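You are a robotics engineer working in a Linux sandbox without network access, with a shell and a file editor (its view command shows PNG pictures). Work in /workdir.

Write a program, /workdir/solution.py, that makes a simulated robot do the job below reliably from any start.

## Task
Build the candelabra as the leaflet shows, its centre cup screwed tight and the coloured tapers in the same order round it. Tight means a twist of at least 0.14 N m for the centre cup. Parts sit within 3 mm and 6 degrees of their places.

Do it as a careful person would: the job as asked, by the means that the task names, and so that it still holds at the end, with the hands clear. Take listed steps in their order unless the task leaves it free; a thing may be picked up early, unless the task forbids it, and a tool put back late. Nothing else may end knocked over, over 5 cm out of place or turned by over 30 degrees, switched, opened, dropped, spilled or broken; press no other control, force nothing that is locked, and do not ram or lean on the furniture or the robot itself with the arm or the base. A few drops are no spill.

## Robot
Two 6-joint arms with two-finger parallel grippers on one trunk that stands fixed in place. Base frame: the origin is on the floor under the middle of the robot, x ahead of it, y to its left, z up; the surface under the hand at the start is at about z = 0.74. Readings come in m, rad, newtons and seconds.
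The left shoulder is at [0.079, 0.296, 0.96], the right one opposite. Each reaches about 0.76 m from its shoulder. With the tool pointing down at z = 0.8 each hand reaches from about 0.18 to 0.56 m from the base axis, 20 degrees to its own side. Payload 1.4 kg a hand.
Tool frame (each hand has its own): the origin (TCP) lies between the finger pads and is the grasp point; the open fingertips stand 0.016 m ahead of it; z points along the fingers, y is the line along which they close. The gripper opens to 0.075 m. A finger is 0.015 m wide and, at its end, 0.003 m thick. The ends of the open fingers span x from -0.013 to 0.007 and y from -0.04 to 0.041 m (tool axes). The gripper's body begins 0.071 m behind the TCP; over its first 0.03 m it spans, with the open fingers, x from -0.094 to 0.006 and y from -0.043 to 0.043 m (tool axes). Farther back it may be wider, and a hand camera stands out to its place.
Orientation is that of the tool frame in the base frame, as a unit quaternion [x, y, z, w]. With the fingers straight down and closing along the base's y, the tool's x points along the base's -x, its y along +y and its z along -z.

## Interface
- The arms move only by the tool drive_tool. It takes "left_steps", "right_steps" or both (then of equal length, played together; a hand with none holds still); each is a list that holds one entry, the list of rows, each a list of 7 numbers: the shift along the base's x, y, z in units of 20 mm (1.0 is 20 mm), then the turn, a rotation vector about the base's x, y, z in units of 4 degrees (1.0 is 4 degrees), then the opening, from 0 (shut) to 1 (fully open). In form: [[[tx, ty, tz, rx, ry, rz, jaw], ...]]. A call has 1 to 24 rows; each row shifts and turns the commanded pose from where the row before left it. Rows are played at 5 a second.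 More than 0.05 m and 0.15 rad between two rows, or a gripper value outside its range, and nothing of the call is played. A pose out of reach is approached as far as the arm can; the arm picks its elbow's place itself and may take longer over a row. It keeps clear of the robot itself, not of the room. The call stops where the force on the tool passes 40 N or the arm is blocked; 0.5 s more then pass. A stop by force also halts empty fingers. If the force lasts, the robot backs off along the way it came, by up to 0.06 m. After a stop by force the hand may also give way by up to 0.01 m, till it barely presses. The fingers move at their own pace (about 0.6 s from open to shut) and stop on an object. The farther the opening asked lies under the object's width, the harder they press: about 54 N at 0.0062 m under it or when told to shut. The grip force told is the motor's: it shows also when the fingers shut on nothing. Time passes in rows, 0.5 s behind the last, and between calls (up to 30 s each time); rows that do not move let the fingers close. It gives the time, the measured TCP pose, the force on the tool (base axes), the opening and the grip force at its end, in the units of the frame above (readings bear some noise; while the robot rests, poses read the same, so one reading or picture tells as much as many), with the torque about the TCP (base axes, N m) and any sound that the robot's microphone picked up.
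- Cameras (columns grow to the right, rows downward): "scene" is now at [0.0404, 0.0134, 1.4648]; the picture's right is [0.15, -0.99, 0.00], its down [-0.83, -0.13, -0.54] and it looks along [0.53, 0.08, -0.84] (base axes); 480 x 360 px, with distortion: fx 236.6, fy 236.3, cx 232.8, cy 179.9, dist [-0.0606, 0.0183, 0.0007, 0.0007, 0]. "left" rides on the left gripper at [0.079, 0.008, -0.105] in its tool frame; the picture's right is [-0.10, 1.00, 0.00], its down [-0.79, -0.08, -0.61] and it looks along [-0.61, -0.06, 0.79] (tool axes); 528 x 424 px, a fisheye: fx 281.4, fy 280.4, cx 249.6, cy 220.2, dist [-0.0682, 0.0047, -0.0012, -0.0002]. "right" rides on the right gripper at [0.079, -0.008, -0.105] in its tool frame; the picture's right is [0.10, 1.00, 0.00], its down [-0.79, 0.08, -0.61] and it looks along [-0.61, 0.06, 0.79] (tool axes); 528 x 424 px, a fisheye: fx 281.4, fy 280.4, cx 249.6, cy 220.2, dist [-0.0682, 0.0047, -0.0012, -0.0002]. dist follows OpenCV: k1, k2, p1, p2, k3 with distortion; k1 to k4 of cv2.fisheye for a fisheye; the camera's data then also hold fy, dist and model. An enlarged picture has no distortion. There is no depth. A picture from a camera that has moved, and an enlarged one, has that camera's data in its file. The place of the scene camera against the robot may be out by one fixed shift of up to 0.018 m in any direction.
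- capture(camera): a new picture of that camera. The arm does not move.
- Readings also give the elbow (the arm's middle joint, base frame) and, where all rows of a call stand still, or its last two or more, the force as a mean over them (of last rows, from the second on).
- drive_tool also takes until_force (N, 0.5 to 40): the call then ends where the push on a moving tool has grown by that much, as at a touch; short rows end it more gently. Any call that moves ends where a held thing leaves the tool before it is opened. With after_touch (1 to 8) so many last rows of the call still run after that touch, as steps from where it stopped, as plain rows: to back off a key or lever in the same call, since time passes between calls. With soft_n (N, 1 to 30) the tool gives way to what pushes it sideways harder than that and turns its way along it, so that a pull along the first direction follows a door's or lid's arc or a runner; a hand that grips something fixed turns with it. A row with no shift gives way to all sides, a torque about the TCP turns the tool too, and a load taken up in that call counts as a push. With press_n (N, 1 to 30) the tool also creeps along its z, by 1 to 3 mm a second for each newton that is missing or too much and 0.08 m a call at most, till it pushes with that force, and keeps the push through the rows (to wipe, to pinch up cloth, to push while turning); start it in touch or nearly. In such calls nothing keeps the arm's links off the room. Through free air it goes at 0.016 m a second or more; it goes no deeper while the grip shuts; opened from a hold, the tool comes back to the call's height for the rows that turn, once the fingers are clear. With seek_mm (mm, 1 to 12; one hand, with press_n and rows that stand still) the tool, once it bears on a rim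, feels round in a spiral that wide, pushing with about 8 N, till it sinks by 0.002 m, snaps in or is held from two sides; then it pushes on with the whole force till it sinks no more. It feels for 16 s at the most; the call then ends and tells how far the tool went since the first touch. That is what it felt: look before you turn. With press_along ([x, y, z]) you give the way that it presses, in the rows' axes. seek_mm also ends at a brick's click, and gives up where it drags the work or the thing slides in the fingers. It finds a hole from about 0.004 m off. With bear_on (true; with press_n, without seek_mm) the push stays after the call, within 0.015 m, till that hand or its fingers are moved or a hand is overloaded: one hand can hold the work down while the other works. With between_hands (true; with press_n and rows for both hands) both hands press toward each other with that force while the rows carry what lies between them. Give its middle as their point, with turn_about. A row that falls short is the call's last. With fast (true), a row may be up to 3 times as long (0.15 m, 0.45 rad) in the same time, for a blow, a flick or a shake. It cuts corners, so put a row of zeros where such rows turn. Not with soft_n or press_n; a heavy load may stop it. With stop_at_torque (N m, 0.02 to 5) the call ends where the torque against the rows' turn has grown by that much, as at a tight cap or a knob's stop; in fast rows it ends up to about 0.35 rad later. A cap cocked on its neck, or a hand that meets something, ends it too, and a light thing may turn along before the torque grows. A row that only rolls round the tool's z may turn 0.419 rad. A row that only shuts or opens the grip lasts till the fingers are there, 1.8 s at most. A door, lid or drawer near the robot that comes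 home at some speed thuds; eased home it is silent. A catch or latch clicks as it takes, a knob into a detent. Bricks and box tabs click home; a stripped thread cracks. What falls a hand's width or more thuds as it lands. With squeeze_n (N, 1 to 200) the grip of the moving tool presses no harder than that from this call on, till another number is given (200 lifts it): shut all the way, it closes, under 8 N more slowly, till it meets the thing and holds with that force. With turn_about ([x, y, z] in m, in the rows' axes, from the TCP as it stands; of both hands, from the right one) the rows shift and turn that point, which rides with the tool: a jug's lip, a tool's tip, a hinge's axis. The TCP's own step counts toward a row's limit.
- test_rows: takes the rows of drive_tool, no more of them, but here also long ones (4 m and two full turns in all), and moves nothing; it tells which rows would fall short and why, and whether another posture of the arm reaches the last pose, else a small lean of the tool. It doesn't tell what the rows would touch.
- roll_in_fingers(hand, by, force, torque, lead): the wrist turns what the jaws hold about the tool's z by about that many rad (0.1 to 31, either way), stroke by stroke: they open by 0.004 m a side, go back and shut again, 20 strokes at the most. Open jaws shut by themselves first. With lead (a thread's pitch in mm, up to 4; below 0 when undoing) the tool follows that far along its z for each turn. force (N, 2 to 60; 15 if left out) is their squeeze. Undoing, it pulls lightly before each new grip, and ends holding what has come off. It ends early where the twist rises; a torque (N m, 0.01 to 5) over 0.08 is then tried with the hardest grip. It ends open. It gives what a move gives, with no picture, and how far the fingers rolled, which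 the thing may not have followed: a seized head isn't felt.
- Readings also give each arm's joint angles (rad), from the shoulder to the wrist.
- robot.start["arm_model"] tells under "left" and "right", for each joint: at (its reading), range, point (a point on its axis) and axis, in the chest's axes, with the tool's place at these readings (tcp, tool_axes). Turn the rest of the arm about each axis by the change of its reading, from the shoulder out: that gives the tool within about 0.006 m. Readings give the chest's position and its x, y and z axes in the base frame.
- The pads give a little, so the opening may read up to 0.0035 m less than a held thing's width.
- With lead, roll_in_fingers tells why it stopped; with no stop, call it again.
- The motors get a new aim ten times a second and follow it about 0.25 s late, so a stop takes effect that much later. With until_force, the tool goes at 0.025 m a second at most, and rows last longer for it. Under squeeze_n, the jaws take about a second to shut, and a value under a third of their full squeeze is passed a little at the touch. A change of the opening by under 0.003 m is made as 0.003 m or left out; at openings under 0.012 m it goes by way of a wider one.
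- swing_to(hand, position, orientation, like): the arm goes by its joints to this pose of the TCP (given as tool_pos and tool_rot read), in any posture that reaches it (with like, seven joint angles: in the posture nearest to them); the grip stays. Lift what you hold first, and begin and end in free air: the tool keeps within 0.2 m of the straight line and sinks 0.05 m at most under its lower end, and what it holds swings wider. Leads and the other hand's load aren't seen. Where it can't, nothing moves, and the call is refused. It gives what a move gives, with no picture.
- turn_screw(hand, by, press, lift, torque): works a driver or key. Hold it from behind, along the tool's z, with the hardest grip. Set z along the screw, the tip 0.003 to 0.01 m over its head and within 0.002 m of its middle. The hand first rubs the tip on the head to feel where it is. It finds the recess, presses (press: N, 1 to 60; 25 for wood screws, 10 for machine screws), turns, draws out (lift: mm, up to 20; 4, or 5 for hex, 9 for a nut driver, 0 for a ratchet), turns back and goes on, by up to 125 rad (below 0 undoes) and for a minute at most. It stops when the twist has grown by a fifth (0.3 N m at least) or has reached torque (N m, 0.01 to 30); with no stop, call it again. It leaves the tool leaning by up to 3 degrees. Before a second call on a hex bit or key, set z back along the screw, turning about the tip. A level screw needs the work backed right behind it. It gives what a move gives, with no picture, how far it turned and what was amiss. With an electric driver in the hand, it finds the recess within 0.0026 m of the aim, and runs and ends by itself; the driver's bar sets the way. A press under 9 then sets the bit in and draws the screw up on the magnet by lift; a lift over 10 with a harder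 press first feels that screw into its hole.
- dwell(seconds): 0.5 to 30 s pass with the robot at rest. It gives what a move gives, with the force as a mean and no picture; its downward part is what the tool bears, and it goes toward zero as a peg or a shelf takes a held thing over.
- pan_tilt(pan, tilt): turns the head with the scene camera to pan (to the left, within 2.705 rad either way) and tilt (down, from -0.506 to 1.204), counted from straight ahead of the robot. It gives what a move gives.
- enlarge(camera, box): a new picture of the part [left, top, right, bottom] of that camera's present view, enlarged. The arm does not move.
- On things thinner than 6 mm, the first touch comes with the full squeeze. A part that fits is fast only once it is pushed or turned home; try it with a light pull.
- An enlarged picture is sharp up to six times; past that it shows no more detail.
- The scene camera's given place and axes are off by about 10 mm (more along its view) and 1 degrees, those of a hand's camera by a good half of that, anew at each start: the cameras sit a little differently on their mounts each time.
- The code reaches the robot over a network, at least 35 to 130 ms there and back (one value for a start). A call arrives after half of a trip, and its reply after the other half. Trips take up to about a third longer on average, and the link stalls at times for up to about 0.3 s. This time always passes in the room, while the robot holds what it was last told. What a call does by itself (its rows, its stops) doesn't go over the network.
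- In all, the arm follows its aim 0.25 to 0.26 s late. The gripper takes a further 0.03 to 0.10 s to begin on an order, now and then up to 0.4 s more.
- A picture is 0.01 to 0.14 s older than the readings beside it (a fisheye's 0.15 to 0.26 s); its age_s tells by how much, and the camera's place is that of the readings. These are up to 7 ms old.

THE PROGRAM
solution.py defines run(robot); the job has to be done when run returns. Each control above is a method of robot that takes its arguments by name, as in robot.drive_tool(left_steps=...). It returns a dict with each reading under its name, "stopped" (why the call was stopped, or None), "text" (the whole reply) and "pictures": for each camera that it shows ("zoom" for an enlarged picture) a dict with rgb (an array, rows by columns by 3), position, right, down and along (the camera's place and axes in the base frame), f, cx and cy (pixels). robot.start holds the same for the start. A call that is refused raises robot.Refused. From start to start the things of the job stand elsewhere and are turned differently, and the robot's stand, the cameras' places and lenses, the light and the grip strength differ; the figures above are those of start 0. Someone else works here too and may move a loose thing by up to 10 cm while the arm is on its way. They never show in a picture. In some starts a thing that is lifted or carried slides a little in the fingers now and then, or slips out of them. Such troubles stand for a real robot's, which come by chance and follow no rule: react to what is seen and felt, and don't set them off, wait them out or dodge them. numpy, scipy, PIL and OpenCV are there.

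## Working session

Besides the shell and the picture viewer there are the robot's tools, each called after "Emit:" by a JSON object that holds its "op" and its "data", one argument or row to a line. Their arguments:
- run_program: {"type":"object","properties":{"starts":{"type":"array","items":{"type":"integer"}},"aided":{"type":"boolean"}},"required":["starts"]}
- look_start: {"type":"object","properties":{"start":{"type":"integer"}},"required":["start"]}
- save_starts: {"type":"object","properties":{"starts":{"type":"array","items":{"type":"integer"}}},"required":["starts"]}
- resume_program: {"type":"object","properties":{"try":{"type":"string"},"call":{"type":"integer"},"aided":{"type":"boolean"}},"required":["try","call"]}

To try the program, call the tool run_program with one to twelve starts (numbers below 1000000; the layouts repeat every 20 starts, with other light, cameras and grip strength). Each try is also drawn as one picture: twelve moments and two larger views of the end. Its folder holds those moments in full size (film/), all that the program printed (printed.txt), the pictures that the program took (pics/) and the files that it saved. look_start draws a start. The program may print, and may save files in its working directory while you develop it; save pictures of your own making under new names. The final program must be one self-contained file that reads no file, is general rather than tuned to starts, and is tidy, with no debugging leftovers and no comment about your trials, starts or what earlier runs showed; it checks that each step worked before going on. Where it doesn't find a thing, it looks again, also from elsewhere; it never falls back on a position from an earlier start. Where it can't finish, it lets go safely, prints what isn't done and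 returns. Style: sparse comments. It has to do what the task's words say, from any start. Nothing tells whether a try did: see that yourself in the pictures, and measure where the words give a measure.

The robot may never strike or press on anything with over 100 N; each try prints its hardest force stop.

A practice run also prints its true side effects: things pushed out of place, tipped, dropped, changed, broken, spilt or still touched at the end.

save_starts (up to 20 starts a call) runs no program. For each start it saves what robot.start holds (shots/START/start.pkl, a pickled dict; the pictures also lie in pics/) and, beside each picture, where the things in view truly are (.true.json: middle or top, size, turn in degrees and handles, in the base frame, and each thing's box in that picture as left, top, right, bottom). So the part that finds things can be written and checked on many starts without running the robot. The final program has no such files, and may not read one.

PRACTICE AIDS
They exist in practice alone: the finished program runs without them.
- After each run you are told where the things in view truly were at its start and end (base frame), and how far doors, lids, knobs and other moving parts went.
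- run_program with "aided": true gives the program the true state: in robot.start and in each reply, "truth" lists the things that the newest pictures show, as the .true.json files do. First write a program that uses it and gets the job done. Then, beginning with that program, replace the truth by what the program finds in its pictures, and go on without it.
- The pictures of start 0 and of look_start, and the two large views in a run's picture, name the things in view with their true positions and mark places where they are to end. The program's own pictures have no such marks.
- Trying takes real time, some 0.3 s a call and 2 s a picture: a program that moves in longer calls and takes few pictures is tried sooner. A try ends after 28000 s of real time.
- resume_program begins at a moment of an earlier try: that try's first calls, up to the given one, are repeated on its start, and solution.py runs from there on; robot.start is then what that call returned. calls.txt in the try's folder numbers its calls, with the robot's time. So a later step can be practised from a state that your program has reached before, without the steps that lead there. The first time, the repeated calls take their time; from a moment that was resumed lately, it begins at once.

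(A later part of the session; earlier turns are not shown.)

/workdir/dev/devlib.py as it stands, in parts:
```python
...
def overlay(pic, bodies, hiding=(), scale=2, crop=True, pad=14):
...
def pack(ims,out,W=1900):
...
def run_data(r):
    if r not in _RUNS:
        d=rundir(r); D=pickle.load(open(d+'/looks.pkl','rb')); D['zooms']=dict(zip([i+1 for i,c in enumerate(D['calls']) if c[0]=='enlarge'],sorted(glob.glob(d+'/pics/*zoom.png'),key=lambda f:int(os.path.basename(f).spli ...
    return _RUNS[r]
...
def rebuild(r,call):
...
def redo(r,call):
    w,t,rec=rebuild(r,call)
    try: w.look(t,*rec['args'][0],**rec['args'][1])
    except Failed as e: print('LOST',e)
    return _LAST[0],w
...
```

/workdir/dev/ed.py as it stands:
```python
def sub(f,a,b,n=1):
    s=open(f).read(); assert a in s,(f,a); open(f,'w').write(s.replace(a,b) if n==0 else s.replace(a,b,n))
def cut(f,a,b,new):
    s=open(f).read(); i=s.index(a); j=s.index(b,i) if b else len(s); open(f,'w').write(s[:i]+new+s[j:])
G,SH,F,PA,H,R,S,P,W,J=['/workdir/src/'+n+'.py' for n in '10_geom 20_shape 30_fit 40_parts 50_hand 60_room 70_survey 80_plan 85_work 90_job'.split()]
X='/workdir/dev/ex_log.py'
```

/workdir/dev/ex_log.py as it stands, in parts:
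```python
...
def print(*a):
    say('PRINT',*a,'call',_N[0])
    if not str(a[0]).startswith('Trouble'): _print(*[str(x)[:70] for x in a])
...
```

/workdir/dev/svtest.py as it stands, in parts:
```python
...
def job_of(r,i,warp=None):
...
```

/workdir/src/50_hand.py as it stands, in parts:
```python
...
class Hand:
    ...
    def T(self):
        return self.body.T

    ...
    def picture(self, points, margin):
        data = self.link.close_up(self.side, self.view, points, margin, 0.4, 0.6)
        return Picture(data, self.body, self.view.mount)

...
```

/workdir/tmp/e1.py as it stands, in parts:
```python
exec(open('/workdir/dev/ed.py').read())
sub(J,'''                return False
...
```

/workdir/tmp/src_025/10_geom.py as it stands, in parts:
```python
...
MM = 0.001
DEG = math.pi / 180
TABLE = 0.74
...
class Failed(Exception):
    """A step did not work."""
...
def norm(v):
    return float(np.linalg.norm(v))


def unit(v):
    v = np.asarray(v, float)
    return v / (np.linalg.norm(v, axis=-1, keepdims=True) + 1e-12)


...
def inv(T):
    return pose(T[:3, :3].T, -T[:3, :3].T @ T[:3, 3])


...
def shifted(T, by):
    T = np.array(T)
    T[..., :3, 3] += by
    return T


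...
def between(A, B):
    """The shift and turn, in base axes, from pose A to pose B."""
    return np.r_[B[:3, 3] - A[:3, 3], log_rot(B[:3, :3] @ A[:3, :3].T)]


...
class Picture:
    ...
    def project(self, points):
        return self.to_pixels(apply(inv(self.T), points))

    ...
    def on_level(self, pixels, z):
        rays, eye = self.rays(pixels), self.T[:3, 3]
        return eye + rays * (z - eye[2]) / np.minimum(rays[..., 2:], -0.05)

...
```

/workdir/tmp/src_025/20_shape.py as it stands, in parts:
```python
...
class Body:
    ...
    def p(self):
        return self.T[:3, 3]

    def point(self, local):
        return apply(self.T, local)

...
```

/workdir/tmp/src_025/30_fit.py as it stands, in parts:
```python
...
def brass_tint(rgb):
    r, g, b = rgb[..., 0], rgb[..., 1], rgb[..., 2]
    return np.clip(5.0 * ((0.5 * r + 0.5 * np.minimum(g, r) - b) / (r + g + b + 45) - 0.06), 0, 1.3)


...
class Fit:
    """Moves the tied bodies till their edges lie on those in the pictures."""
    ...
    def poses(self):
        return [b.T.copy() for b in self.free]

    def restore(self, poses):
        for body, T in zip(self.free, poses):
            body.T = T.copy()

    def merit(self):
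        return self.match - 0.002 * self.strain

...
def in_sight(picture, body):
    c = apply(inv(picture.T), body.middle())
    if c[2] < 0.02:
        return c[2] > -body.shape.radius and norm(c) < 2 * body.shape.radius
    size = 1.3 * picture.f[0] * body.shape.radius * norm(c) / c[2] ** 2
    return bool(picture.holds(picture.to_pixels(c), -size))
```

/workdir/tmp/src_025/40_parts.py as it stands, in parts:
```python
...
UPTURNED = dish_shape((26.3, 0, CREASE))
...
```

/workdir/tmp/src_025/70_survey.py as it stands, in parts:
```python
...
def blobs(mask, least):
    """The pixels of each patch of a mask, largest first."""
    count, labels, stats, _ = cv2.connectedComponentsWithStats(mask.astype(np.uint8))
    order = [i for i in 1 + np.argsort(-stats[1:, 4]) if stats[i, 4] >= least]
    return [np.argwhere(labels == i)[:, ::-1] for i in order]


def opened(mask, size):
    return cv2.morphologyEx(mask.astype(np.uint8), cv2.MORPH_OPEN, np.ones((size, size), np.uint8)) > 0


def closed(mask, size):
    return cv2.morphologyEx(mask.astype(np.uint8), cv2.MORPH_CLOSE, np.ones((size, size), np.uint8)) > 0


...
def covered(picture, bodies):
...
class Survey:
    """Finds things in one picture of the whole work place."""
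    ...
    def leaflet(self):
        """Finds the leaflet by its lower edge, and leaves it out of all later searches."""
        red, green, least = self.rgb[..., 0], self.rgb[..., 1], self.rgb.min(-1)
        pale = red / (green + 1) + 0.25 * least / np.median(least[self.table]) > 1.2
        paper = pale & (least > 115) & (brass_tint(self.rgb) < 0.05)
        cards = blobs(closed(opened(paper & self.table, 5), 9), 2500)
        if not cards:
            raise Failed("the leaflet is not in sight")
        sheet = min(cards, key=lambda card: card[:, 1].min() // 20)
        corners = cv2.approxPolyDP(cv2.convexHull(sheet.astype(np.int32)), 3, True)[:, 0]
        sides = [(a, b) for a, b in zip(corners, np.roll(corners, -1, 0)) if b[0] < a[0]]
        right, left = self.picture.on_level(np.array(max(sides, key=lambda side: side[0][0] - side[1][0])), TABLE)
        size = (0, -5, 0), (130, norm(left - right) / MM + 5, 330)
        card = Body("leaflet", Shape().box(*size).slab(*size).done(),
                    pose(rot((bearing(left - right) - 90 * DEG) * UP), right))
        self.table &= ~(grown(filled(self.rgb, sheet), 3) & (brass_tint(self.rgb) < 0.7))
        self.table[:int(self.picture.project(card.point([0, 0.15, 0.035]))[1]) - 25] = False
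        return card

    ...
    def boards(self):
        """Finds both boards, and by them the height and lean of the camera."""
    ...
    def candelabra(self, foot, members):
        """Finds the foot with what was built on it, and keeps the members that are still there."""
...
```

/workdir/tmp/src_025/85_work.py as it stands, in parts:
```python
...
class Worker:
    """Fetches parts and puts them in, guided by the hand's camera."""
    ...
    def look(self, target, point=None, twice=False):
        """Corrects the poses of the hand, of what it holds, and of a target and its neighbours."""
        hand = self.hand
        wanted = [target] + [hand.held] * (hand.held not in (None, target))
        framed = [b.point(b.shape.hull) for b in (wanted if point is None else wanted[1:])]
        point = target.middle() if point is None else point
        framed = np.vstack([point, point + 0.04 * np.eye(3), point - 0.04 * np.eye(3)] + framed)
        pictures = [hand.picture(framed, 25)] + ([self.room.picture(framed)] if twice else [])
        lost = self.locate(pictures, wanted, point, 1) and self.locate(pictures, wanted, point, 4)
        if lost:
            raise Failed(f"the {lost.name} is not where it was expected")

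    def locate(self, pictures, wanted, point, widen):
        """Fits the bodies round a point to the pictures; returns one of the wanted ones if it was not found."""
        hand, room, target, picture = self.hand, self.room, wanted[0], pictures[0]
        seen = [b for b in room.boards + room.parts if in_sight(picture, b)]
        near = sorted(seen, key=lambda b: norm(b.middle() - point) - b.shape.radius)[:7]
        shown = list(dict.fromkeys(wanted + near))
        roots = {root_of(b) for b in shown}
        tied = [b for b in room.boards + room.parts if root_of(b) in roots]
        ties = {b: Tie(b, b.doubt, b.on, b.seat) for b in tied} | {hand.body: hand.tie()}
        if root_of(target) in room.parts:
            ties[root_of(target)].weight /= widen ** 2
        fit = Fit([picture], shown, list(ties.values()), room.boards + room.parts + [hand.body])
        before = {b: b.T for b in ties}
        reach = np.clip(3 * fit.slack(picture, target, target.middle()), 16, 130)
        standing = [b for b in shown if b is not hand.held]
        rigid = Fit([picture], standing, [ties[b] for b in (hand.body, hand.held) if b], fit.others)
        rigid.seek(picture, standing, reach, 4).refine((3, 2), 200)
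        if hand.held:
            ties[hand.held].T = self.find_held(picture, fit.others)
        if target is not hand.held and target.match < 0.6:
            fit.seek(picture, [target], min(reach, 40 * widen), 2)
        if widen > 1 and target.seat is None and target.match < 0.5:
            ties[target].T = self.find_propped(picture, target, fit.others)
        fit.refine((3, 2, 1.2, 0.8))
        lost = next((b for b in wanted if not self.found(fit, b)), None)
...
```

```bash
cd /workdir && cat > tmp/t7.py <<'EOF'
exec(open('/workdir/dev/state.py').read())
r='025_start78'; ims=[]
job,pic,s,_=job_of(r,0)
room=job.room; sv=Survey(room,pic); sv.boards(); sv.leaflet()
try: sv.candelabra(job.foot,[])
except Failed as e: print(e)
self=sv
glare = (self.rgb[..., 0] > 150) & ~self.bare
mask = closed(((brass_tint(self.rgb) > 0.3) | glare) & self.table & ~covered(self.picture, self.room.boards), 11)
print([(len(p),self.picture.on_level(p.mean(0), TABLE + 0.07).round(3)) for p in blobs(opened(mask, 15), 300)])
im=pic.rgb[...,::-1].copy(); im[~sv.table]//=2
cs,_=cv2.findContours(opened(mask,15).astype(np.uint8),0,1); cv2.drawContours(im,cs,-1,(255,0,255),1)
ims.append(im[:520,200:1150])
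fit,w=redo(r,37); p=w.hand.picture(); ims.append(overlay(p,[b for b in w.room.parts if in_sight(p,b)],[w.hand.body],1,False))
print([b.p for b in w.room.parts if b.name=='foot'])
pack(ims,'tmp/a.png',1600)
EOF
python3 tmp/t7.py
```

```text
the foot is not in sight
[]
LOST the foot is not where it was expected
[array([0.4355, 0.0367, 0.7399])]
```

View /workdir/tmp/a.png

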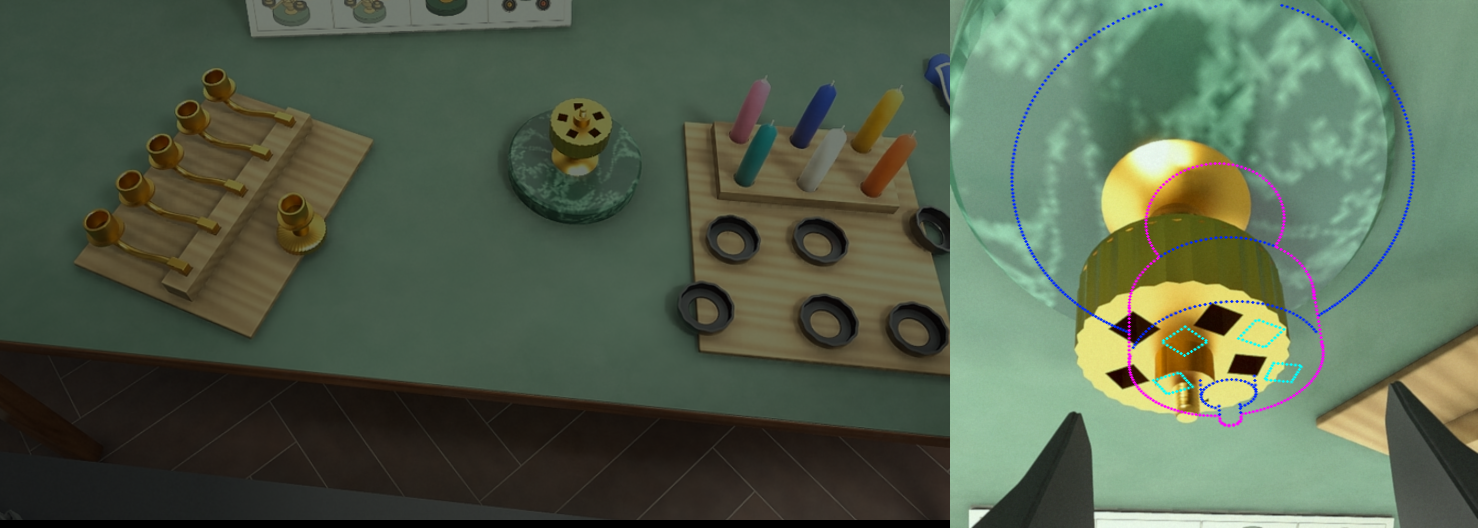

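```bash
cd /workdir && cat > tmp/e.py <<'EOF'
exec(open('/workdir/dev/ed.py').read())
sub(S,'self.table[:int(self.picture.project(card.point([0, 0.15, 0.035]))[1]) - 25] = False','self.table[:max(0, int(self.picture.project(card.point([0, 0.15, 0.035]))[1]) - 25)] = False')
EOF
python3 tmp/e.py; grep -n "\[:int\|\[int(\|:int(" src/*.py | cut -c1-200; cat > tmp/t8.py <<'EOF'
exec(open('/workdir/dev/state.py').read())
_seek=Fit.seek; _ref=Fit.refine
def seek(self,pic,group,reach,tries=3):
    print('seek',[b.name for b in group],'reach %.0f'%reach); return _seek(self,pic,group,reach,tries)
def ref(self,*a):
    f=[b for b in self.shown if b.name=='foot'][0]; p0=self.pictures[0].project(f.point([0,0,.0876]))
    r=_ref(self,*a); p=self.pictures[0].project(f.point([0,0,.0876]))
    print('   refine',a,p0.round(),p.round(),'%.2f'%self.merit(),' '.join('%s%.2f'%(b.name[:2],b.match) for b in self.shown if self.sought[b]),'dist %.0f'%(norm(f.point([0,0,.0876])-self.pictures[0].T[:3,3])/MM)); return r
Fit.seek=seek; Fit.refine=ref
redo('025_start78',37)
EOF
python3 tmp/t8.py
```

```text
src/50_hand.py:91:        data = self.call("enlarge", camera=camera, box=[int(round(v)) for v in box])["pictures"]["zoom"]
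src/70_survey.py:213:                taper = tapers[int(np.argmax(shares))]
seek ['foot', 'board', 'board', 'centre cup', 'arm', 'arm', 'arm'] reach 130
   refine ((5, 3, 1.6), 200) [259. 371.] [253. 365.] 0.31 fo0.12 bo0.70 dist 190
   refine ((5, 3, 1.6), 200) [238. 363.] [236. 360.] 0.22 fo0.25 bo0.24 ce0.09 ar0.01 dist 180
   refine ((5, 3, 1.6), 200) [280. 360.] [280. 360.] 0.21 fo0.09 bo0.49 dist 187
   refine ((5, 3, 1.6), 200) [276. 368.] [273. 365.] 0.30 fo0.11 bo0.67 dist 186
   refine ((3, 2), 200) [253. 365.] [248. 359.] 0.38 fo0.22 bo0.71 dist 193
seek ['foot'] reach 40
   refine ((5, 3, 1.6), 200) [244. 362.] [245. 359.] 0.37 fo0.24 bo0.74 ce0.13 dist 192
   refine ((5, 3, 1.6), 200) [227. 362.] [225. 360.] 0.35 fo0.23 bo0.77 ce0.09 dist 189
   refine ((3, 2, 1.2, 0.8),) [245. 359.] [245. 358.] 0.31 fo0.25 bo0.76 ce0.15 dist 192
seek ['foot', 'board', 'board', 'centre cup', 'arm', 'arm', 'arm'] reach 130
   refine ((5, 3, 1.6), 200) [259. 371.] [253. 365.] 0.31 fo0.12 bo0.70 dist 190
   refine ((5, 3, 1.6), 200) [238. 363.] [236. 360.] 0.22 fo0.25 bo0.24 ce0.09 ar0.01 dist 180
   refine ((5, 3, 1.6), 200) [280. 360.] [280. 360.] 0.21 fo0.09 bo0.49 dist 187
   refine ((5, 3, 1.6), 200) [276. 368.] [273. 365.] 0.30 fo0.11 bo0.67 dist 186
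   refine ((3, 2), 200) [253. 365.] [248. 359.] 0.38 fo0.22 bo0.71 dist 193
seek ['foot'] reach 130
   refine ((5, 3, 1.6), 200) [227. 362.] [222. 361.] 0.35 fo0.21 bo0.78 ce0.11 dist 191
   refine ((5, 3, 1.6), 200) [242. 362.] [244. 359.] 0.34 fo0.22 bo0.76 ce0.08 dist 190
   refine ((5, 3, 1.6), 200) [248. 360.] [244. 358.] 0.36 fo0.23 bo0.77 ce0.13 dist 190
   refine ((3, 2, 1.2, 0.8),) [244. 358.] [240. 357.] 0.32 fo0.27 bo0.78 ce0.14 dist 188
LOST the foot is not where it was expected
```

```bash
cd /workdir && cat > tmp/e.py <<'EOF'
exec(open('/workdir/dev/ed.py').read())
cut(W,'''        lost = self.locate(pictures, wanted, point, 1) and''','''        """Fits the bodies round a point''','''        for widen, nearer in ((1, 0), (4, 0), (4, 15), (4, -15)):
            lost = self.locate(pictures, wanted, point, widen, nearer * MM * unit(point - pictures[0].T[:3, 3]))
            if not lost:
                return
        raise Failed(f"the {lost.name} is not where it was expected")

    def locate(self, pictures, wanted, point, widen, offset):
''')
sub(W,'''        rigid.seek(picture, standing, reach, 4)''','''        rigid.restore([shifted(T, offset) for T in rigid.poses()])
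        rigid.seek(picture, standing, reach, 4)''')
EOF
python3 tmp/e.py; cat > tmp/t2.py <<'EOF'
exec(open('/workdir/dev/state.py').read())
L=[]
for d in sorted(glob.glob('/workdir/runs/0*/looks.pkl')):
    r=d.split('/')[-2]
    if r[:3] not in ('018','019','024','025'): continue
    L+=[(r,x['call']) for x in run_data(r)['looks'] if not x['ok']]
    _RUNS.clear()
print(len(L))
def one(a):
    r,c=a
    w,t,rec=rebuild(r,c); T0=inv(w.hand.T)@t.T; t0=time.time()
    if t.name=='dish' and t.T[2,2]<0: t.shape=UPTURNED
    try: w.look(t,*rec['args'][0],**rec['args'][1]); ok=True
    except Failed: ok=False
    s=' '.join(map(str,(r,c,t.name,rec['held'],ok,'%.2f'%t.match,(between(T0,inv(w.hand.T)@t.T)/np.repeat([MM,DEG],3)).round(0),'%.1fs'%(time.time()-t0))))
    return s,overlay(w.hand.picture(),[b for b in (t,w.hand.held) if b],w.room.parts+[w.hand.body],1,True,30) if ok and t.name!='dish' or ok and rec['held'] else None
with Pool(2) as p: out=p.map(one,L,1)
for s,_ in out: print(s)
pack([i for _,i in out if i is not None],'tmp/a.png',1600)
EOF
python3 tmp/t2.py
```

```text
27
018_start41 96 foot None False 0.05 [0. 0. 0. 0. 0. 0.] 1.8s
018_start42 18 foot None False 0.10 [0. 0. 0. 0. 0. 0.] 4.6s
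018_start42 29 foot None True 0.76 [-33.  15.   7.  -3.  -2.   5.] 4.3s
018_start43 483 dish None True 0.64 [-5.  1. -2. -6. 20. -8.] 1.7s
018_start44 517 arm dish False 0.67 [0. 0. 0. 0. 0. 0.] 3.1s
018_start46 769 arm dish False 0.41 [0. 0. 0. 0. 0. 0.] 3.6s
018_start46 908 yellow None True 0.66 [-1.  1. -1.  1.  2. -1.] 0.7s
018_start47 529 dish None True 0.67 [  6.  -4.   2. -13. -18.  -8.] 2.3s
018_start48 558 dish None False 0.02 [0. 0. 0. 0. 0. 0.] 4.7s
018_start48 784 yellow None True 0.00 [ 0.  0.  1. -0.  2.  0.] 0.6s
019_start53 545 dish None True 0.75 [-48. -15.  13.  -2.  -0.  -9.] 1.2s
019_start54 199 arm None False 0.15 [0. 0. 0. 0. 0. 0.] 2.0s
019_start57 448 arm None True 0.67 [-30.  -3.   8.   6.  -1.  -3.] 2.3s
019_start57 908 dish None False 0.02 [0. 0. 0. 0. 0. 0.] 3.6s
019_start59 160 arm arm False 0.34 [0. 0. 0. 0. 0. 0.] 3.1s
019_start64 452 dish None False 0.06 [0. 0. 0. 0. 0. 0.] 4.2s
024_start1050 462 dish None False 0.11 [0. 0. 0. 0. 0. 0.] 5.2s
024_start62 705 dish None False 0.36 [0. 0. 0. 0. 0. 0.] 2.9s
024_start62 718 dish None False 0.38 [0. 0. 0. 0. 0. 0.] 3.2s
024_start67 461 dish None False 0.08 [0. 0. 0. 0. 0. 0.] 3.5s
024_start67 544 dish None True 0.63 [  9.  -4.  -2.  -1. -18.   8.] 2.2s
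024_start67 555 dish None True 0.58 [ -5.   1.   3.   1.  15. -16.] 1.2s
024_start67 567 dish None True 0.58 [-4.  1.  2.  2. 15. -7.] 1.3s
024_start67 591 dish None True 0.58 [  6.  -3.   1.  -2. -20.  -2.] 1.9s
024_start76 453 dish None False 0.24 [0. 0. 0. 0. 0. 0.] 4.2s
025_start78 37 foot None True 0.74 [  9. -13. -11.   0.  -1.   0.] 1.7s
025_start81 609 arm dish False 0.79 [0. 0. 0. 0. 0. 0.] 2.8s
```

View /workdir/tmp/a.png

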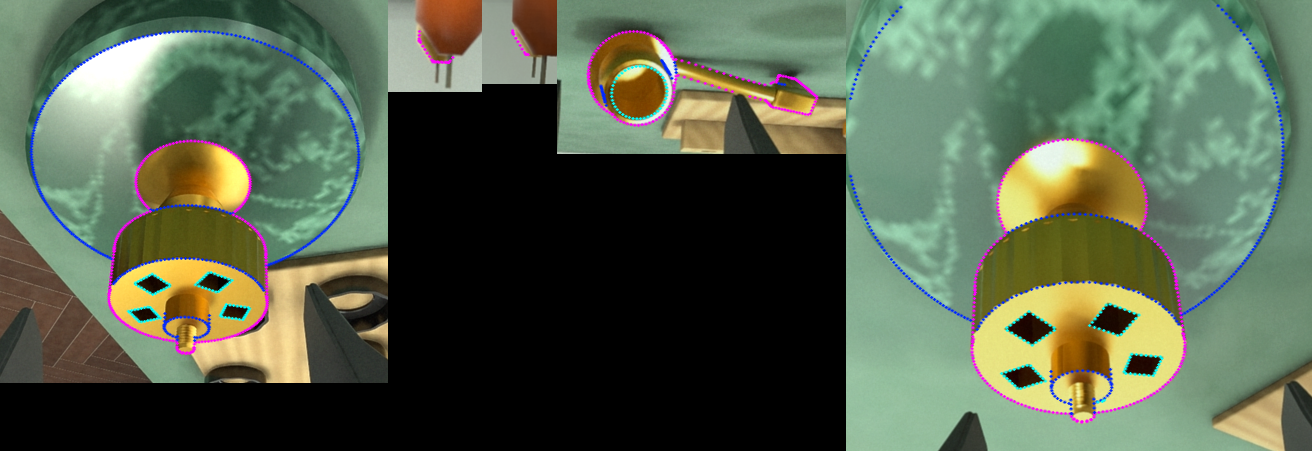

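```bash
cd /workdir && cat > tmp/t9.py <<'EOF'
exec(open('/workdir/dev/state.py').read())
ims=[]
for r,c in (('025_start81',609),('018_start44',517),('018_start46',769)):
    w,t,rec=rebuild(r,c); 
    lo=Worker.found; log=[]
    def f(self,fit,b):
        x=lo(self,fit,b); log.append('%s %.2f/%d'%(b.name,b.match,fit.sought[b]))
        if b is self.hand.held and len(log)<3: p=self.hand.picture(); ims.append(overlay(p,[t,b],w.room.parts+[w.hand.body],1,False))
        return x
    Worker.found=f
    try: w.look(t,*rec['args'][0],**rec['args'][1])
    except Failed as e: print(r,log)
    Worker.found=lo
pack(ims,'tmp/a.png',1600)
EOF
python3 tmp/t9.py; sed -n '/#606 /,/#620 /p' runs/025_start81/log.txt | head -24 | cut -c1-200
```

```text
025_start81 ['arm 0.79/122', 'dish 0.34/301', 'arm 0.79/122', 'dish 0.34/301', 'arm 0.79/122', 'dish 0.34/301', 'arm 0.79/122', 'dish 0.34/301']
018_start44 ['arm 0.68/130', 'dish 0.39/291', 'arm 0.68/130', 'dish 0.39/291', 'arm 0.67/130', 'dish 0.39/291', 'arm 0.67/130', 'dish 0.39/291']
018_start46 ['arm 0.40/177', 'arm 0.40/179', 'arm 0.40/179', 'arm 0.41/178']
   #606 drive_tool t=873.0 r n=6 F=[-0.3 -0.1 -0.9] w=54.1  
LOOK #607 ok dish moved [-0.4 0.0 -0.5] [0.5 -0.0 0.1] held [-0.4 0.0 -0.5] [0.5 -0.0 0.1] di0.66/289 bo0.72/68 te0.63/22 di0.59/94 wh0.00/0 0.5s
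>> mount dish call 607
   route 2 nodes
   #608 drive_tool t=877.8 r n=16 F=[-0.2 -0.1 -0.2] w=54.1  
LOOK #609 LOST arm moved [0.0 0.0 0.0] [0.0 0.0 0.0] held [0.0 0.0 0.0] [0.0 0.0 0.0] ar0.79/122 di0.34/301 ar0.00/0 ar0.67/20 fo0.63/165 1.0s
PRINT Trouble: the dish is not where it was expected. call 609
   route 2 nodes
   #610 drive_tool t=884.7 r n=24 F=[-0.3 0.2 -0.4] w=54.1  
   #611 drive_tool t=887.3 r n=10 F=[-0.4 -0.1 -0.1] w=54.1  
SURVEY call 617 found 19 members 10 foot [0.407 0.025 0.740] -105  4s ['yellow', 'orange', 'pink', 'blue', 'teal']
LOOK #618 ok dish moved [-0.0 0.0 -0.0] [0.1 -0.2 -0.1] held [-0.0 0.0 -0.0] [0.1 -0.2 -0.1] di0.61/288 bo0.00/0 ar0.00/0 ar0.00/0 ce0.00/0 0.4s
>> mount dish call 618
   route 2 nodes
   #619 drive_tool t=896.1 r n=17 F=[-1.0 -0.6 0.7] w=54.1  
LOOK #620 ok arm moved [0.1 -0.0 1.9] [-0.1 1.0 -0.3] held [-0.1 -0.0 0.2] [-0.3 -0.8 -0.1] ar0.81/124 di0.66/293 ar0.00/0 ar0.28/5 fo0.57/193 0.6s
```

View /workdir/tmp/a.png

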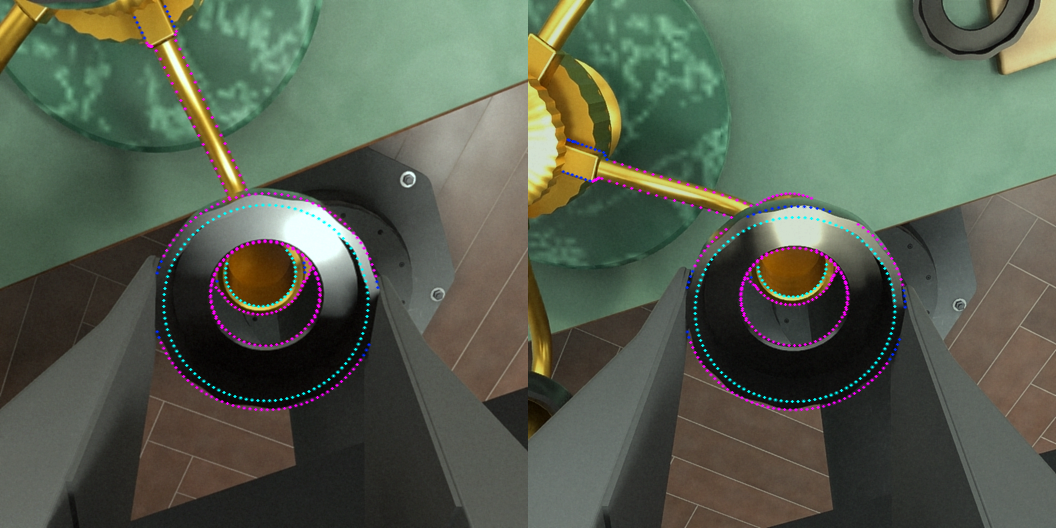

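```bash
cd /workdir && ls && wc -l src/* && grep -n "def found" -A32 src/85_work.py
```

```text
dev
pics
runs
shots
solution.py
src
start0
tmp
   193 src/10_geom.py
   179 src/20_shape.py
   332 src/30_fit.py
   134 src/40_parts.py
   308 src/50_hand.py
   109 src/60_room.py
   312 src/70_survey.py
   236 src/80_plan.py
   402 src/85_work.py
   270 src/90_job.py
  2475 total
102:    def found(self, fit, body):
103-        """A part of the candelabra or on a board that hardly shows is vouched for by the others there."""
104-        if fit.sought[body] < 70 and root_of(body).name in ("foot", "board"):
105-            return sum(fit.found[b] for b in fit.shown if root_of(b) is root_of(body)) > 12
106-        return body.match > 0.42 and fit.found[body] > 25
107-
108-    def find_held(self, picture, others):
109-        """Fits the held part, and returns the seat to expect it in: a new one if it has slid in the fingers."""
110-        hand, part = self.hand, self.hand.held
111-        fit = Fit([picture], [part], [Tie(part, part.doubt, hand.body, part.seat)], others)
112-        evidence = fit.seek(picture, [part], 24, 2).evidence(part)
113-        kept, match = part.T, part.match
114-        if match < 0.67:
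115-            pad, axes = hand.body.point(PAD), hand.T[:3, :3]
116-            turns = [rot(swivel * DEG * axes[:, 1]) @ rot(spin * DEG * kept[:3, :3] @ self.grip.axis)
117-                     for swivel in (-24, -12, 0, 12, 24) for spin in ((0,) if self.grip.round else (-12, 0, 12))]
118-            poses = [shifted(turned_about(hand.T @ part.seat, pad, R), slide * MM * axes[:, 2]) for R in turns for slide in (0, 9)]
119-            fit = Fit([picture], [part], [Tie(part, grip_doubt(part.seat, 5), hand.body, part.seat)], others)
120-            if fit.ransack(part, poses, 30) > 1.15 * evidence + 8 and part.match > 0.5:
121-                return inv(hand.T) @ part.T
122-        part.T, part.match = kept, match
123-        return part.seat
124-
125-    def find_propped(self, picture, part, others):
126-        """Fits a loose part as if it leant on something, and returns the pose to expect it in."""
127-        kept, turns = part.T, [rot(tilt * DEG * heading(k * math.pi / 4)) for tilt in (14, 28) for k in range(8)]
128-        fit = Fit([picture], [part], [Tie(part, spread(10, 18))], others)
129-        if fit.ransack(part, [turned_about(kept, part.middle(), R) for R in turns], 50) < 50:
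130-            part.T = kept
131-        return part.T
132-
133-    def from_above(self, fit, picture, wanted):
134-        """Adds the scene camera's picture to a fit, which settles the depth along the hand camera's view."""
```

```bash
cd /workdir && cat src/85_work.py
```

```text
# ---------------------------------------------------------------- what one hand does

SEATED = spread(0.5, 2.5)
JUST_PUT = spread(np.array([0.5, 0.5, 2.5]), 3)
GRASP_SLACK, ENTRY_SLACK = spread(np.array([1.8, 1.8, 1.2]), 2.5), spread(np.array([0.7, 0.7, 2]), 1.3)
TIGHT = 0.35  # N m as read, of which the wrist's friction may be 0.15


def root_of(body):
    return root_of(body.on) if body.on else body


def grip_doubt(seat, slip=1):
    """How a part may have moved in the fingers, in its own axes: mostly it swivels between the pads."""
    lever = np.eye(6)
    lever[:3, 3:] = -skew(seat[:3, 3] - PAD)
    lever = np.kron(np.eye(2), seat[:3, :3].T) @ lever
    return lever @ np.diag(spread(1.2 * np.array([slip, 1, slip]), np.array([1.5, 3, 1.5]) * slip) ** 2) @ lever.T


class Worker:
    """Fetches parts and puts them in, guided by the hand's camera."""

    def __init__(self, hand, room, planner):
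        self.hand, self.room, self.planner, self.grip = hand, room, planner, None
        self.home = self.aloft(1.1)

    def aloft(self, outward):
        yaw = outward if self.hand.side == "left" else -outward
        return pose(tool_axes(yaw, 0), self.hand.chain.base + 0.24 * heading(yaw) + UP)

    def calibrate(self):
        for outward in (0, 0.4, -0.3, 0.8):
            self.hand.follow([self.hand.solve(self.aloft(outward))[0]], still=1)
            if self.hand.calibrate():
                return
        raise Failed(f"the {self.hand.side} camera does not show the fingers")

    def travel(self, goal):
        self.hand.follow(self.planner.route(self.hand, goal), still=1)

    def parked(self):
        return norm(self.hand.body.p - self.home[:3, 3]) < 0.04

    def park(self):
        if not self.parked():
            self.travel(self.home)

    def look(self, target, point=None, twice=False):
        """Corrects the poses of the hand, of what it holds, and of a target and its neighbours."""
        hand = self.hand
        wanted = [target] + [hand.held] * (hand.held not in (None, target))
        framed = [b.point(b.shape.hull) for b in (wanted if point is None else wanted[1:])]
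        point = target.middle() if point is None else point
        framed = np.vstack([point, point + 0.04 * np.eye(3), point - 0.04 * np.eye(3)] + framed)
        pictures = [hand.picture(framed, 25)] + ([self.room.picture(framed)] if twice else [])
        for widen, nearer in ((1, 0), (4, 0), (4, 15), (4, -15)):
            lost = self.locate(pictures, wanted, point, widen, nearer * MM * unit(point - pictures[0].T[:3, 3]))
            if not lost:
                return
        raise Failed(f"the {lost.name} is not where it was expected")

    def locate(self, pictures, wanted, point, widen, offset):
        """Fits the bodies round a point to the pictures; returns one of the wanted ones if it was not found."""
        hand, room, target, picture = self.hand, self.room, wanted[0], pictures[0]
        seen = [b for b in room.boards + room.parts if in_sight(picture, b)]
        near = sorted(seen, key=lambda b: norm(b.middle() - point) - b.shape.radius)[:7]
        shown = list(dict.fromkeys(wanted + near))
        roots = {root_of(b) for b in shown}
        tied = [b for b in room.boards + room.parts if root_of(b) in roots]
        ties = {b: Tie(b, b.doubt, b.on, b.seat) for b in tied} | {hand.body: hand.tie()}
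        if root_of(target) in room.parts:
            ties[root_of(target)].weight /= widen ** 2
        fit = Fit([picture], shown, list(ties.values()), room.boards + room.parts + [hand.body])
        before = {b: b.T for b in ties}
        reach = np.clip(3 * fit.slack(picture, target, target.middle()), 16, 130)
        standing = [b for b in shown if b is not hand.held]
        rigid = Fit([picture], standing, [ties[b] for b in (hand.body, hand.held) if b], fit.others)
        rigid.restore([shifted(T, offset) for T in rigid.poses()])
        rigid.seek(picture, standing, reach, 4).refine((3, 2), 200)
        if hand.held:
            ties[hand.held].T = self.find_held(picture, fit.others)
        if target is not hand.held and target.match < 0.6:
            fit.seek(picture, [target], min(reach, 40 * widen), 2)
        if widen > 1 and target.seat is None and target.match < 0.5:
            ties[target].T = self.find_propped(picture, target, fit.others)
        fit.refine((3, 2, 1.2, 0.8))
        lost = next((b for b in wanted if not self.found(fit, b)), None)
        if not lost and len(pictures) > 1:
            fit = self.from_above(fit, pictures[1], wanted)
        for body, T in before.items():
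            if lost or body in room.parts and not body.on and body.seat is None and body is not target:
                body.T = T
        if not lost:
            at = fit.slot[hand.body]
            hand.learn(fit.covariance[at, at])
            for body in tied:
                if body.name == "foot" and not body.on:
                    body.seat, body.doubt = levelled(body.T, TABLE), FLAT
        return lost

    def found(self, fit, body):
        """A part of the candelabra or on a board that hardly shows is vouched for by the others there."""
        if fit.sought[body] < 70 and root_of(body).name in ("foot", "board"):
            return sum(fit.found[b] for b in fit.shown if root_of(b) is root_of(body)) > 12
        return body.match > 0.42 and fit.found[body] > 25

    def find_held(self, picture, others):
        """Fits the held part, and returns the seat to expect it in: a new one if it has slid in the fingers."""
        hand, part = self.hand, self.hand.held
        fit = Fit([picture], [part], [Tie(part, part.doubt, hand.body, part.seat)], others)
        evidence = fit.seek(picture, [part], 24, 2).evidence(part)
        kept, match = part.T, part.match
        if match < 0.67:
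            pad, axes = hand.body.point(PAD), hand.T[:3, :3]
            turns = [rot(swivel * DEG * axes[:, 1]) @ rot(spin * DEG * kept[:3, :3] @ self.grip.axis)
                     for swivel in (-24, -12, 0, 12, 24) for spin in ((0,) if self.grip.round else (-12, 0, 12))]
            poses = [shifted(turned_about(hand.T @ part.seat, pad, R), slide * MM * axes[:, 2]) for R in turns for slide in (0, 9)]
            fit = Fit([picture], [part], [Tie(part, grip_doubt(part.seat, 5), hand.body, part.seat)], others)
            if fit.ransack(part, poses, 30) > 1.15 * evidence + 8 and part.match > 0.5:
                return inv(hand.T) @ part.T
        part.T, part.match = kept, match
        return part.seat

    def find_propped(self, picture, part, others):
        """Fits a loose part as if it leant on something, and returns the pose to expect it in."""
        kept, turns = part.T, [rot(tilt * DEG * heading(k * math.pi / 4)) for tilt in (14, 28) for k in range(8)]
        fit = Fit([picture], [part], [Tie(part, spread(10, 18))], others)
        if fit.ransack(part, [turned_about(kept, part.middle(), R) for R in turns], 50) < 50:
            part.T = kept
        return part.T

    def from_above(self, fit, picture, wanted):
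        """Adds the scene camera's picture to a fit, which settles the depth along the hand camera's view."""
        picture.carrier = Body("head", None, self.room.head.T)
        tie = Tie(picture.carrier, spread(8, 0.6))
        above = Fit([picture], fit.shown, [tie], fit.others)
        above.seek(picture, [b for b in fit.shown if root_of(b) is root_of(wanted[0])], 50).refine((3, 2, 1.5), 200)
        if above.match < 0.35:
            return fit
        return Fit(fit.pictures + [picture], fit.shown, fit.ties + [tie], fit.others).refine((3, 2, 1.5, 1, 0.8))

    def scan(self, name, point):
        """Looks round a point for a lost part, and tells whether it is there."""
        room, hand = self.room, self.hand
        picture = hand.picture(point[None], 200)
        known = [body for body in room.boards + room.parts if in_sight(picture, body)]
        Fit([picture], known, [hand.tie()], [hand.body]).seek(picture, known, 50, 4).refine((3, 2), 200)
        survey = Survey(room, picture)
        survey.table &= ~grown(covered(picture, [b for b in known if b in room.parts] + room.fixtures[:1] + [hand.body]), 13)
        survey.hunt(name)
        hand.update()
        for body in survey.found[:1]:
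            body.doubt = 2 * LYING
            room.parts.append(body)
        return bool(survey.found)

    def take(self, part, hold, kind=None):
        hand, kind = self.hand, kind or KINDS[part.name]
        hand.jaw = kind.opening / 0.075
        with self.planner.attempt(part.T @ hold):
            self.travel(backed(part.T @ hold, Planner.STANDOFF))
            upward = part.T[2, :3]
            self.look(part)
            if upward @ part.T[2, :3] < math.cos(12 * DEG):
                raise Misjudged(f"the {part.name} lies otherwise than it seemed")
            hand.line(backed(part.T @ hold, 28 * MM))
            self.look(part)
            self.grasp(part, hold, kind)

    def grasp(self, part, hold, kind):
        hand, self.grip = self.hand, kind
        hand.settle(part.T @ hold, PAD, GRASP_SLACK, 3)
        hand.open_to(0, kind.squeeze)
        if not kind.fits(hand.width):
            hand.open_to(kind.opening)
            raise Failed(f"the fingers did not close on the {part.name}")
        seat = inv(hand.T) @ part.T
        middle, axis = apply(seat, apply(hold, PAD)), seat[:3, :3] @ kind.axis
        seat = shifted(turned_about(seat, middle, align(axis, axis * (1, 0, 1))), -middle[1] * EY)
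        hand.held, part.on, part.seat, part.doubt = part, hand.body, seat, grip_doubt(seat)
        hand.update()

    def lift(self):
        hand = self.hand
        goal = shifted(hand.T, Planner.RISE * UP)
        for _ in range(2):
            if goal[2, 3] - hand.T[2, 3] > 8 * MM:
                hand.line(goal, 0.008)

    def let_go(self, doubt, on=None, seat=None):
        hand, part = self.hand, self.hand.held
        hand.relax()
        hand.held, part.on, part.seat, part.doubt = None, on, seat, doubt
        hand.open_to(self.grip.opening)

    def draw_back(self):
        hand = self.hand
        poses = np.array([backed(hand.T, by * MM) for by in range(5, 56, 5)])
        hand.through(poses[:max(4, np.cumprod(hand.solve(poses)[1] > 0.02).sum())])

    def slide_foot(self, foot, hold, goal):
        """Slides the foot by its hub, pulling upward a little so that its friction does not tip it."""
        self.take(foot, hold)
        way = between(foot.T, goal)
        poses = [shifted(nudged(foot.T, way * share), 12 * MM * UP) for share in np.linspace(0, 1, 16)]
        try:
            self.hand.through(np.array(poses + [goal]) @ inv(foot.seat), 0.012, False)
        finally:
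            self.let_go(FLAT * (3, 3, 1, 1, 1, 3))
            foot.seat = levelled(foot.T, TABLE)
            self.room.move(foot, foot.seat)
        self.draw_back()
        self.look(foot)

    def lay_down(self, T):
        """Lays the held part on the ground, and leaves it to the next survey to find how it has come to rest."""
        hand, part = self.hand, self.hand.held
        self.travel(shifted(T, Planner.HOVER * UP) @ inv(part.seat))
        with contextlib.suppress(Failed):
            self.look(part)
        hand.line(shifted(T, -3 * MM * UP) @ inv(part.seat), 0.005, False)
        self.let_go(LYING)
        self.draw_back()

    def recover(self):
        """After trouble: forgets a part that has left the fingers, and gets clear of things."""
        hand, part = self.hand, self.hand.held
        if part and not self.grip.fits(hand.width):
            self.room.parts.remove(part)
            self.let_go(None)
        if self.parked() or self.planner.clearance(hand, hand.q[None])[0][0] > 15 * MM:
            return
        if hand.held:
            self.lift()
        else:
            self.draw_back()

    def sees_tip(self):
        return self.planner.in_view(self.hand, self.grip, inv(self.hand.held.seat)[None])[0] > 0

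    def place_for(self, empty):
        """The best of the empty places for the part in the hand, if it is still held well enough for any."""
        part = self.hand.held
        try:
            self.look(part)
        except Failed:
            return None
        holds = (SPINS if self.grip.round else SPINS[:1]) @ inv(part.seat)
        rated = [(self.planner.to_put(self.hand, part, place.T, holds).max(), place) for place in empty
                 if place.name == part.name and self.grip is KINDS[part.name] and self.sees_tip()]
        score, place = max(rated, key=lambda pair: pair[0], default=(0, None))
        return place if score > 0.1 else None

    def spin_for(self, place):
        """How the held part is best turned about its axis, if it is round."""
        hand, part = self.hand, self.hand.held
        spins = SPINS if self.grip.round else SPINS[:1]
        scores = self.planner.to_put(hand, part, place.T, spins @ inv(part.seat))
        if not scores.any():
            raise Failed(f"the {part.name} can't be put in as it is held")
        return spins[np.argmax(scores * (1 + 0.3 * (np.roll(scores, 1) + np.roll(scores, -1))))]

    def gauge(self, place, spin):
        """Looks, and tells how far aside of its place the held part's tip is, how high, and how it leans."""
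        part, tip = self.hand.held, self.grip.tip
        self.look(place.on, place.T[:3, 3], True)
        away = apply(inv(place.T @ spin), part.point(tip)) - tip
        return norm(away[:2]), away[2], norm(between(place.T @ spin, part.T)[3:])

    def lower(self, place, spin, height, free=True):
        """Takes the held part to a height over its place."""
        hand, part = self.hand, self.hand.held
        goal, tip = shifted(place.T @ spin, height * UP) @ inv(part.seat), apply(part.seat, self.grip.tip)
        if free:
            hand.settle(goal, tip, ENTRY_SLACK, 3)
        else:
            hand.nudge(goal, tip, ENTRY_SLACK * (1, 1, 0.5, 1, 1, 1), False)
        return self.gauge(place, spin)

    def wiggle(self, place, spin, heights, radius, rock):
        """Presses the held part down, circling so that it finds its hole, or rocking so that it does not bind."""
        goal, poses = place.T @ spin, []
        for share in np.linspace(0, 1, 31)[1:]:
            swing = min(share / (0.7 if radius > MM else 0.15), 1, (1 - share) / 0.1)
            way = swing * heading(5 * math.pi * share)
            T = shifted(goal, np.interp(share, (0, 0.7), heights) * UP + radius * way)
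            poses.append(turned_about(T, goal[:3, 3], rot(rock * (way - 0.5 * swing * goal[:3, 1]))))
        self.hand.through(np.array(poses) @ inv(self.hand.held.seat), 0.5 * max(radius, rock / 4), False)
        return self.gauge(place, spin)

    def enter(self, place, spin):
        """Starts the held part in its place; returns how high it still is."""
        kind, part = self.grip, self.hand.held
        for radius in (3 * MM, 4 * MM, 5 * MM):
            # A taper's end is easily taken for the rim of its cup, so the last clear look at it is trusted.
            part.doubt = grip_doubt(part.seat, 0.3 if kind is TAPER_KIND else 1)
            for _ in range(3):
                aside, _, lean = self.lower(place, spin, kind.entry + 4 * MM)
                if aside < 1.2 * MM and lean < 2 * DEG:
                    break
            part.doubt = grip_doubt(part.seat)
            if aside > 5 * MM or not self.sees_tip():
                break
            height = self.lower(place, spin, kind.entry - 7 * MM, False)[1]
            if height > kind.entry - 2.2 * MM:
                height = self.wiggle(place, spin, [kind.entry - 6 * MM] * 2, radius, 0)[1]
            if height < kind.entry - 2.2 * MM:
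                return height
        raise Failed(f"the {part.name} does not go in")

    def put_in(self, place, spin):
        kind = self.grip
        self.travel(shifted(place.T @ spin, (kind.entry + Planner.HOVER) * UP) @ inv(self.hand.held.seat))
        self.look(place.on, place.T[:3, 3])
        height = self.enter(place, spin)
        for extra, rock in ((4, 2), (6, 3), (9, 3.5), (12, 4)):
            goal = kind.rest - extra * MM
            if height < kind.rest + 1.2 * MM:
                break
            if not kind.round:
                height = self.wiggle(place, spin, (height - 3 * MM, goal), 0, rock * DEG)[1]
            elif extra < 6:
                height = self.lower(place, spin, goal, False)[1]
            else:
                height = self.wiggle(place, spin, (height - 3 * MM, max(goal, height - 7 * MM)), 2 * MM, 0)[1]

    def mount(self, place):
        """Puts the held part in; if it does not sit right then, it stays a loose part."""
        part, spin = self.hand.held, self.spin_for(place)
        seat = shifted(place.seat @ spin, self.grip.rest * UP)
        with self.planner.attempt(place.T @ spin @ inv(part.seat)):
            self.put_in(place, spin)
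        self.let_go(JUST_PUT, place.on, seat)
        self.draw_back()
        self.look(part, None, True)
        off = between(place.on.T @ seat, part.T)
        if math.hypot(*off[:2], max(off[2], 0)) < 2.8 * MM and norm(off[3:5]) < 5 * DEG:
            place.part, part.doubt = part, SEATED
        else:
            part.seat = inv(place.on.T) @ part.T

    def circle(self, foot, T, angle, step=0.035, free=False, **options):
        """Takes the hand from a pose round the foot's axis, as along the thread."""
        angles = np.linspace(0, angle, int(abs(angle) / 0.15) + 2)[1:]
        poses = [shifted(turned_about(T, foot.p, rot(a * UP)), a / (2 * math.pi) * PITCH * MM * UP) for a in angles]
        self.hand.through(poses, step, free, **options)

    def twist(self, foot, angle, step=0.035, **options):
        """Turns the held cup clockwise on its stud, bearing down a little."""
        cup = self.hand.held
        upright = shifted(turned_about(cup.T, cup.p, align(cup.T[:3, 2], UP)), (foot.p - cup.p) * (1, 1, 0) - 2 * MM * UP)
        self.circle(foot, upright @ inv(cup.seat), -angle, step, **options)

    def wind(self, place, span):
        """Turns the held cup; tells whether that has made it tight."""
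        hand, cup, foot = self.hand, self.hand.held, place.on
        count = math.ceil(span / (75 * DEG))
        for _ in range(count):
            try:
                self.twist(foot, span / count, 0.035 if (cup.p - place.T[:3, 3])[2] > 0.7 * MM else 0.011, stop_at_torque=0.2)
                met = hand.reading("torque")[2] > 0.25
            except Stopped:
                met = True
            foot.doubt = FLAT * (1, 1, 1, 1, 1, 4)
            self.look(foot, place.T[:3, 3])
            if met:
                for lead in (2, 2, 3, 3, 4, 5, 6):
                    self.twist(foot, lead * DEG)
                    if hand.reading("torque")[2] > TIGHT:
                        return True
                return False
        return False

    def stroke(self, place, span, hold):
        """Grips the cup, winds it, and goes back with open fingers unless it is tight."""
        hand, cup, foot = self.hand, place.part, place.on
        facing = levelled(cup.T, 0)[:3, :3]
        self.look(cup)
        self.grasp(cup, hold, CUP_KIND)
        try:
            tight = self.wind(place, span)
        finally:
            self.let_go(JUST_PUT, foot, inv(foot.T) @ pose(facing, (*foot.p[:2], cup.p[2])))
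            cup.T = foot.T @ cup.seat
        if not tight:
            start = shifted(cup.T @ hold, 3 * MM * UP)
            turned = wrap(bearing(start[:3, 1]) - bearing(hand.T[:3, 1]) - span / 2) + span / 2
            self.circle(foot, turned_about(start, foot.p, rot(-turned * UP)), turned, free=True)
        return tight

    def screw(self, place):
        hand, cup = self.hand, place.part
        span, hold = self.planner.stroke(hand, cup)
        hand.jaw = CUP_KIND.opening / 0.075
        with self.planner.attempt(cup.T @ hold):
            self.travel(backed(cup.T @ hold, 22 * MM))
            tight = any(self.stroke(place, span, hold) for _ in range(int(7 * 2 * math.pi / span) + 3))
            self.draw_back()
            if not tight or (cup.p - place.T[:3, 3])[2] > 1.8 * MM:
                raise Failed("the centre cup does not screw down")
        cup.seat, cup.doubt = shifted(cup.seat, place.seat[:3, 3] - cup.seat[:3, 3]), SEATED
```

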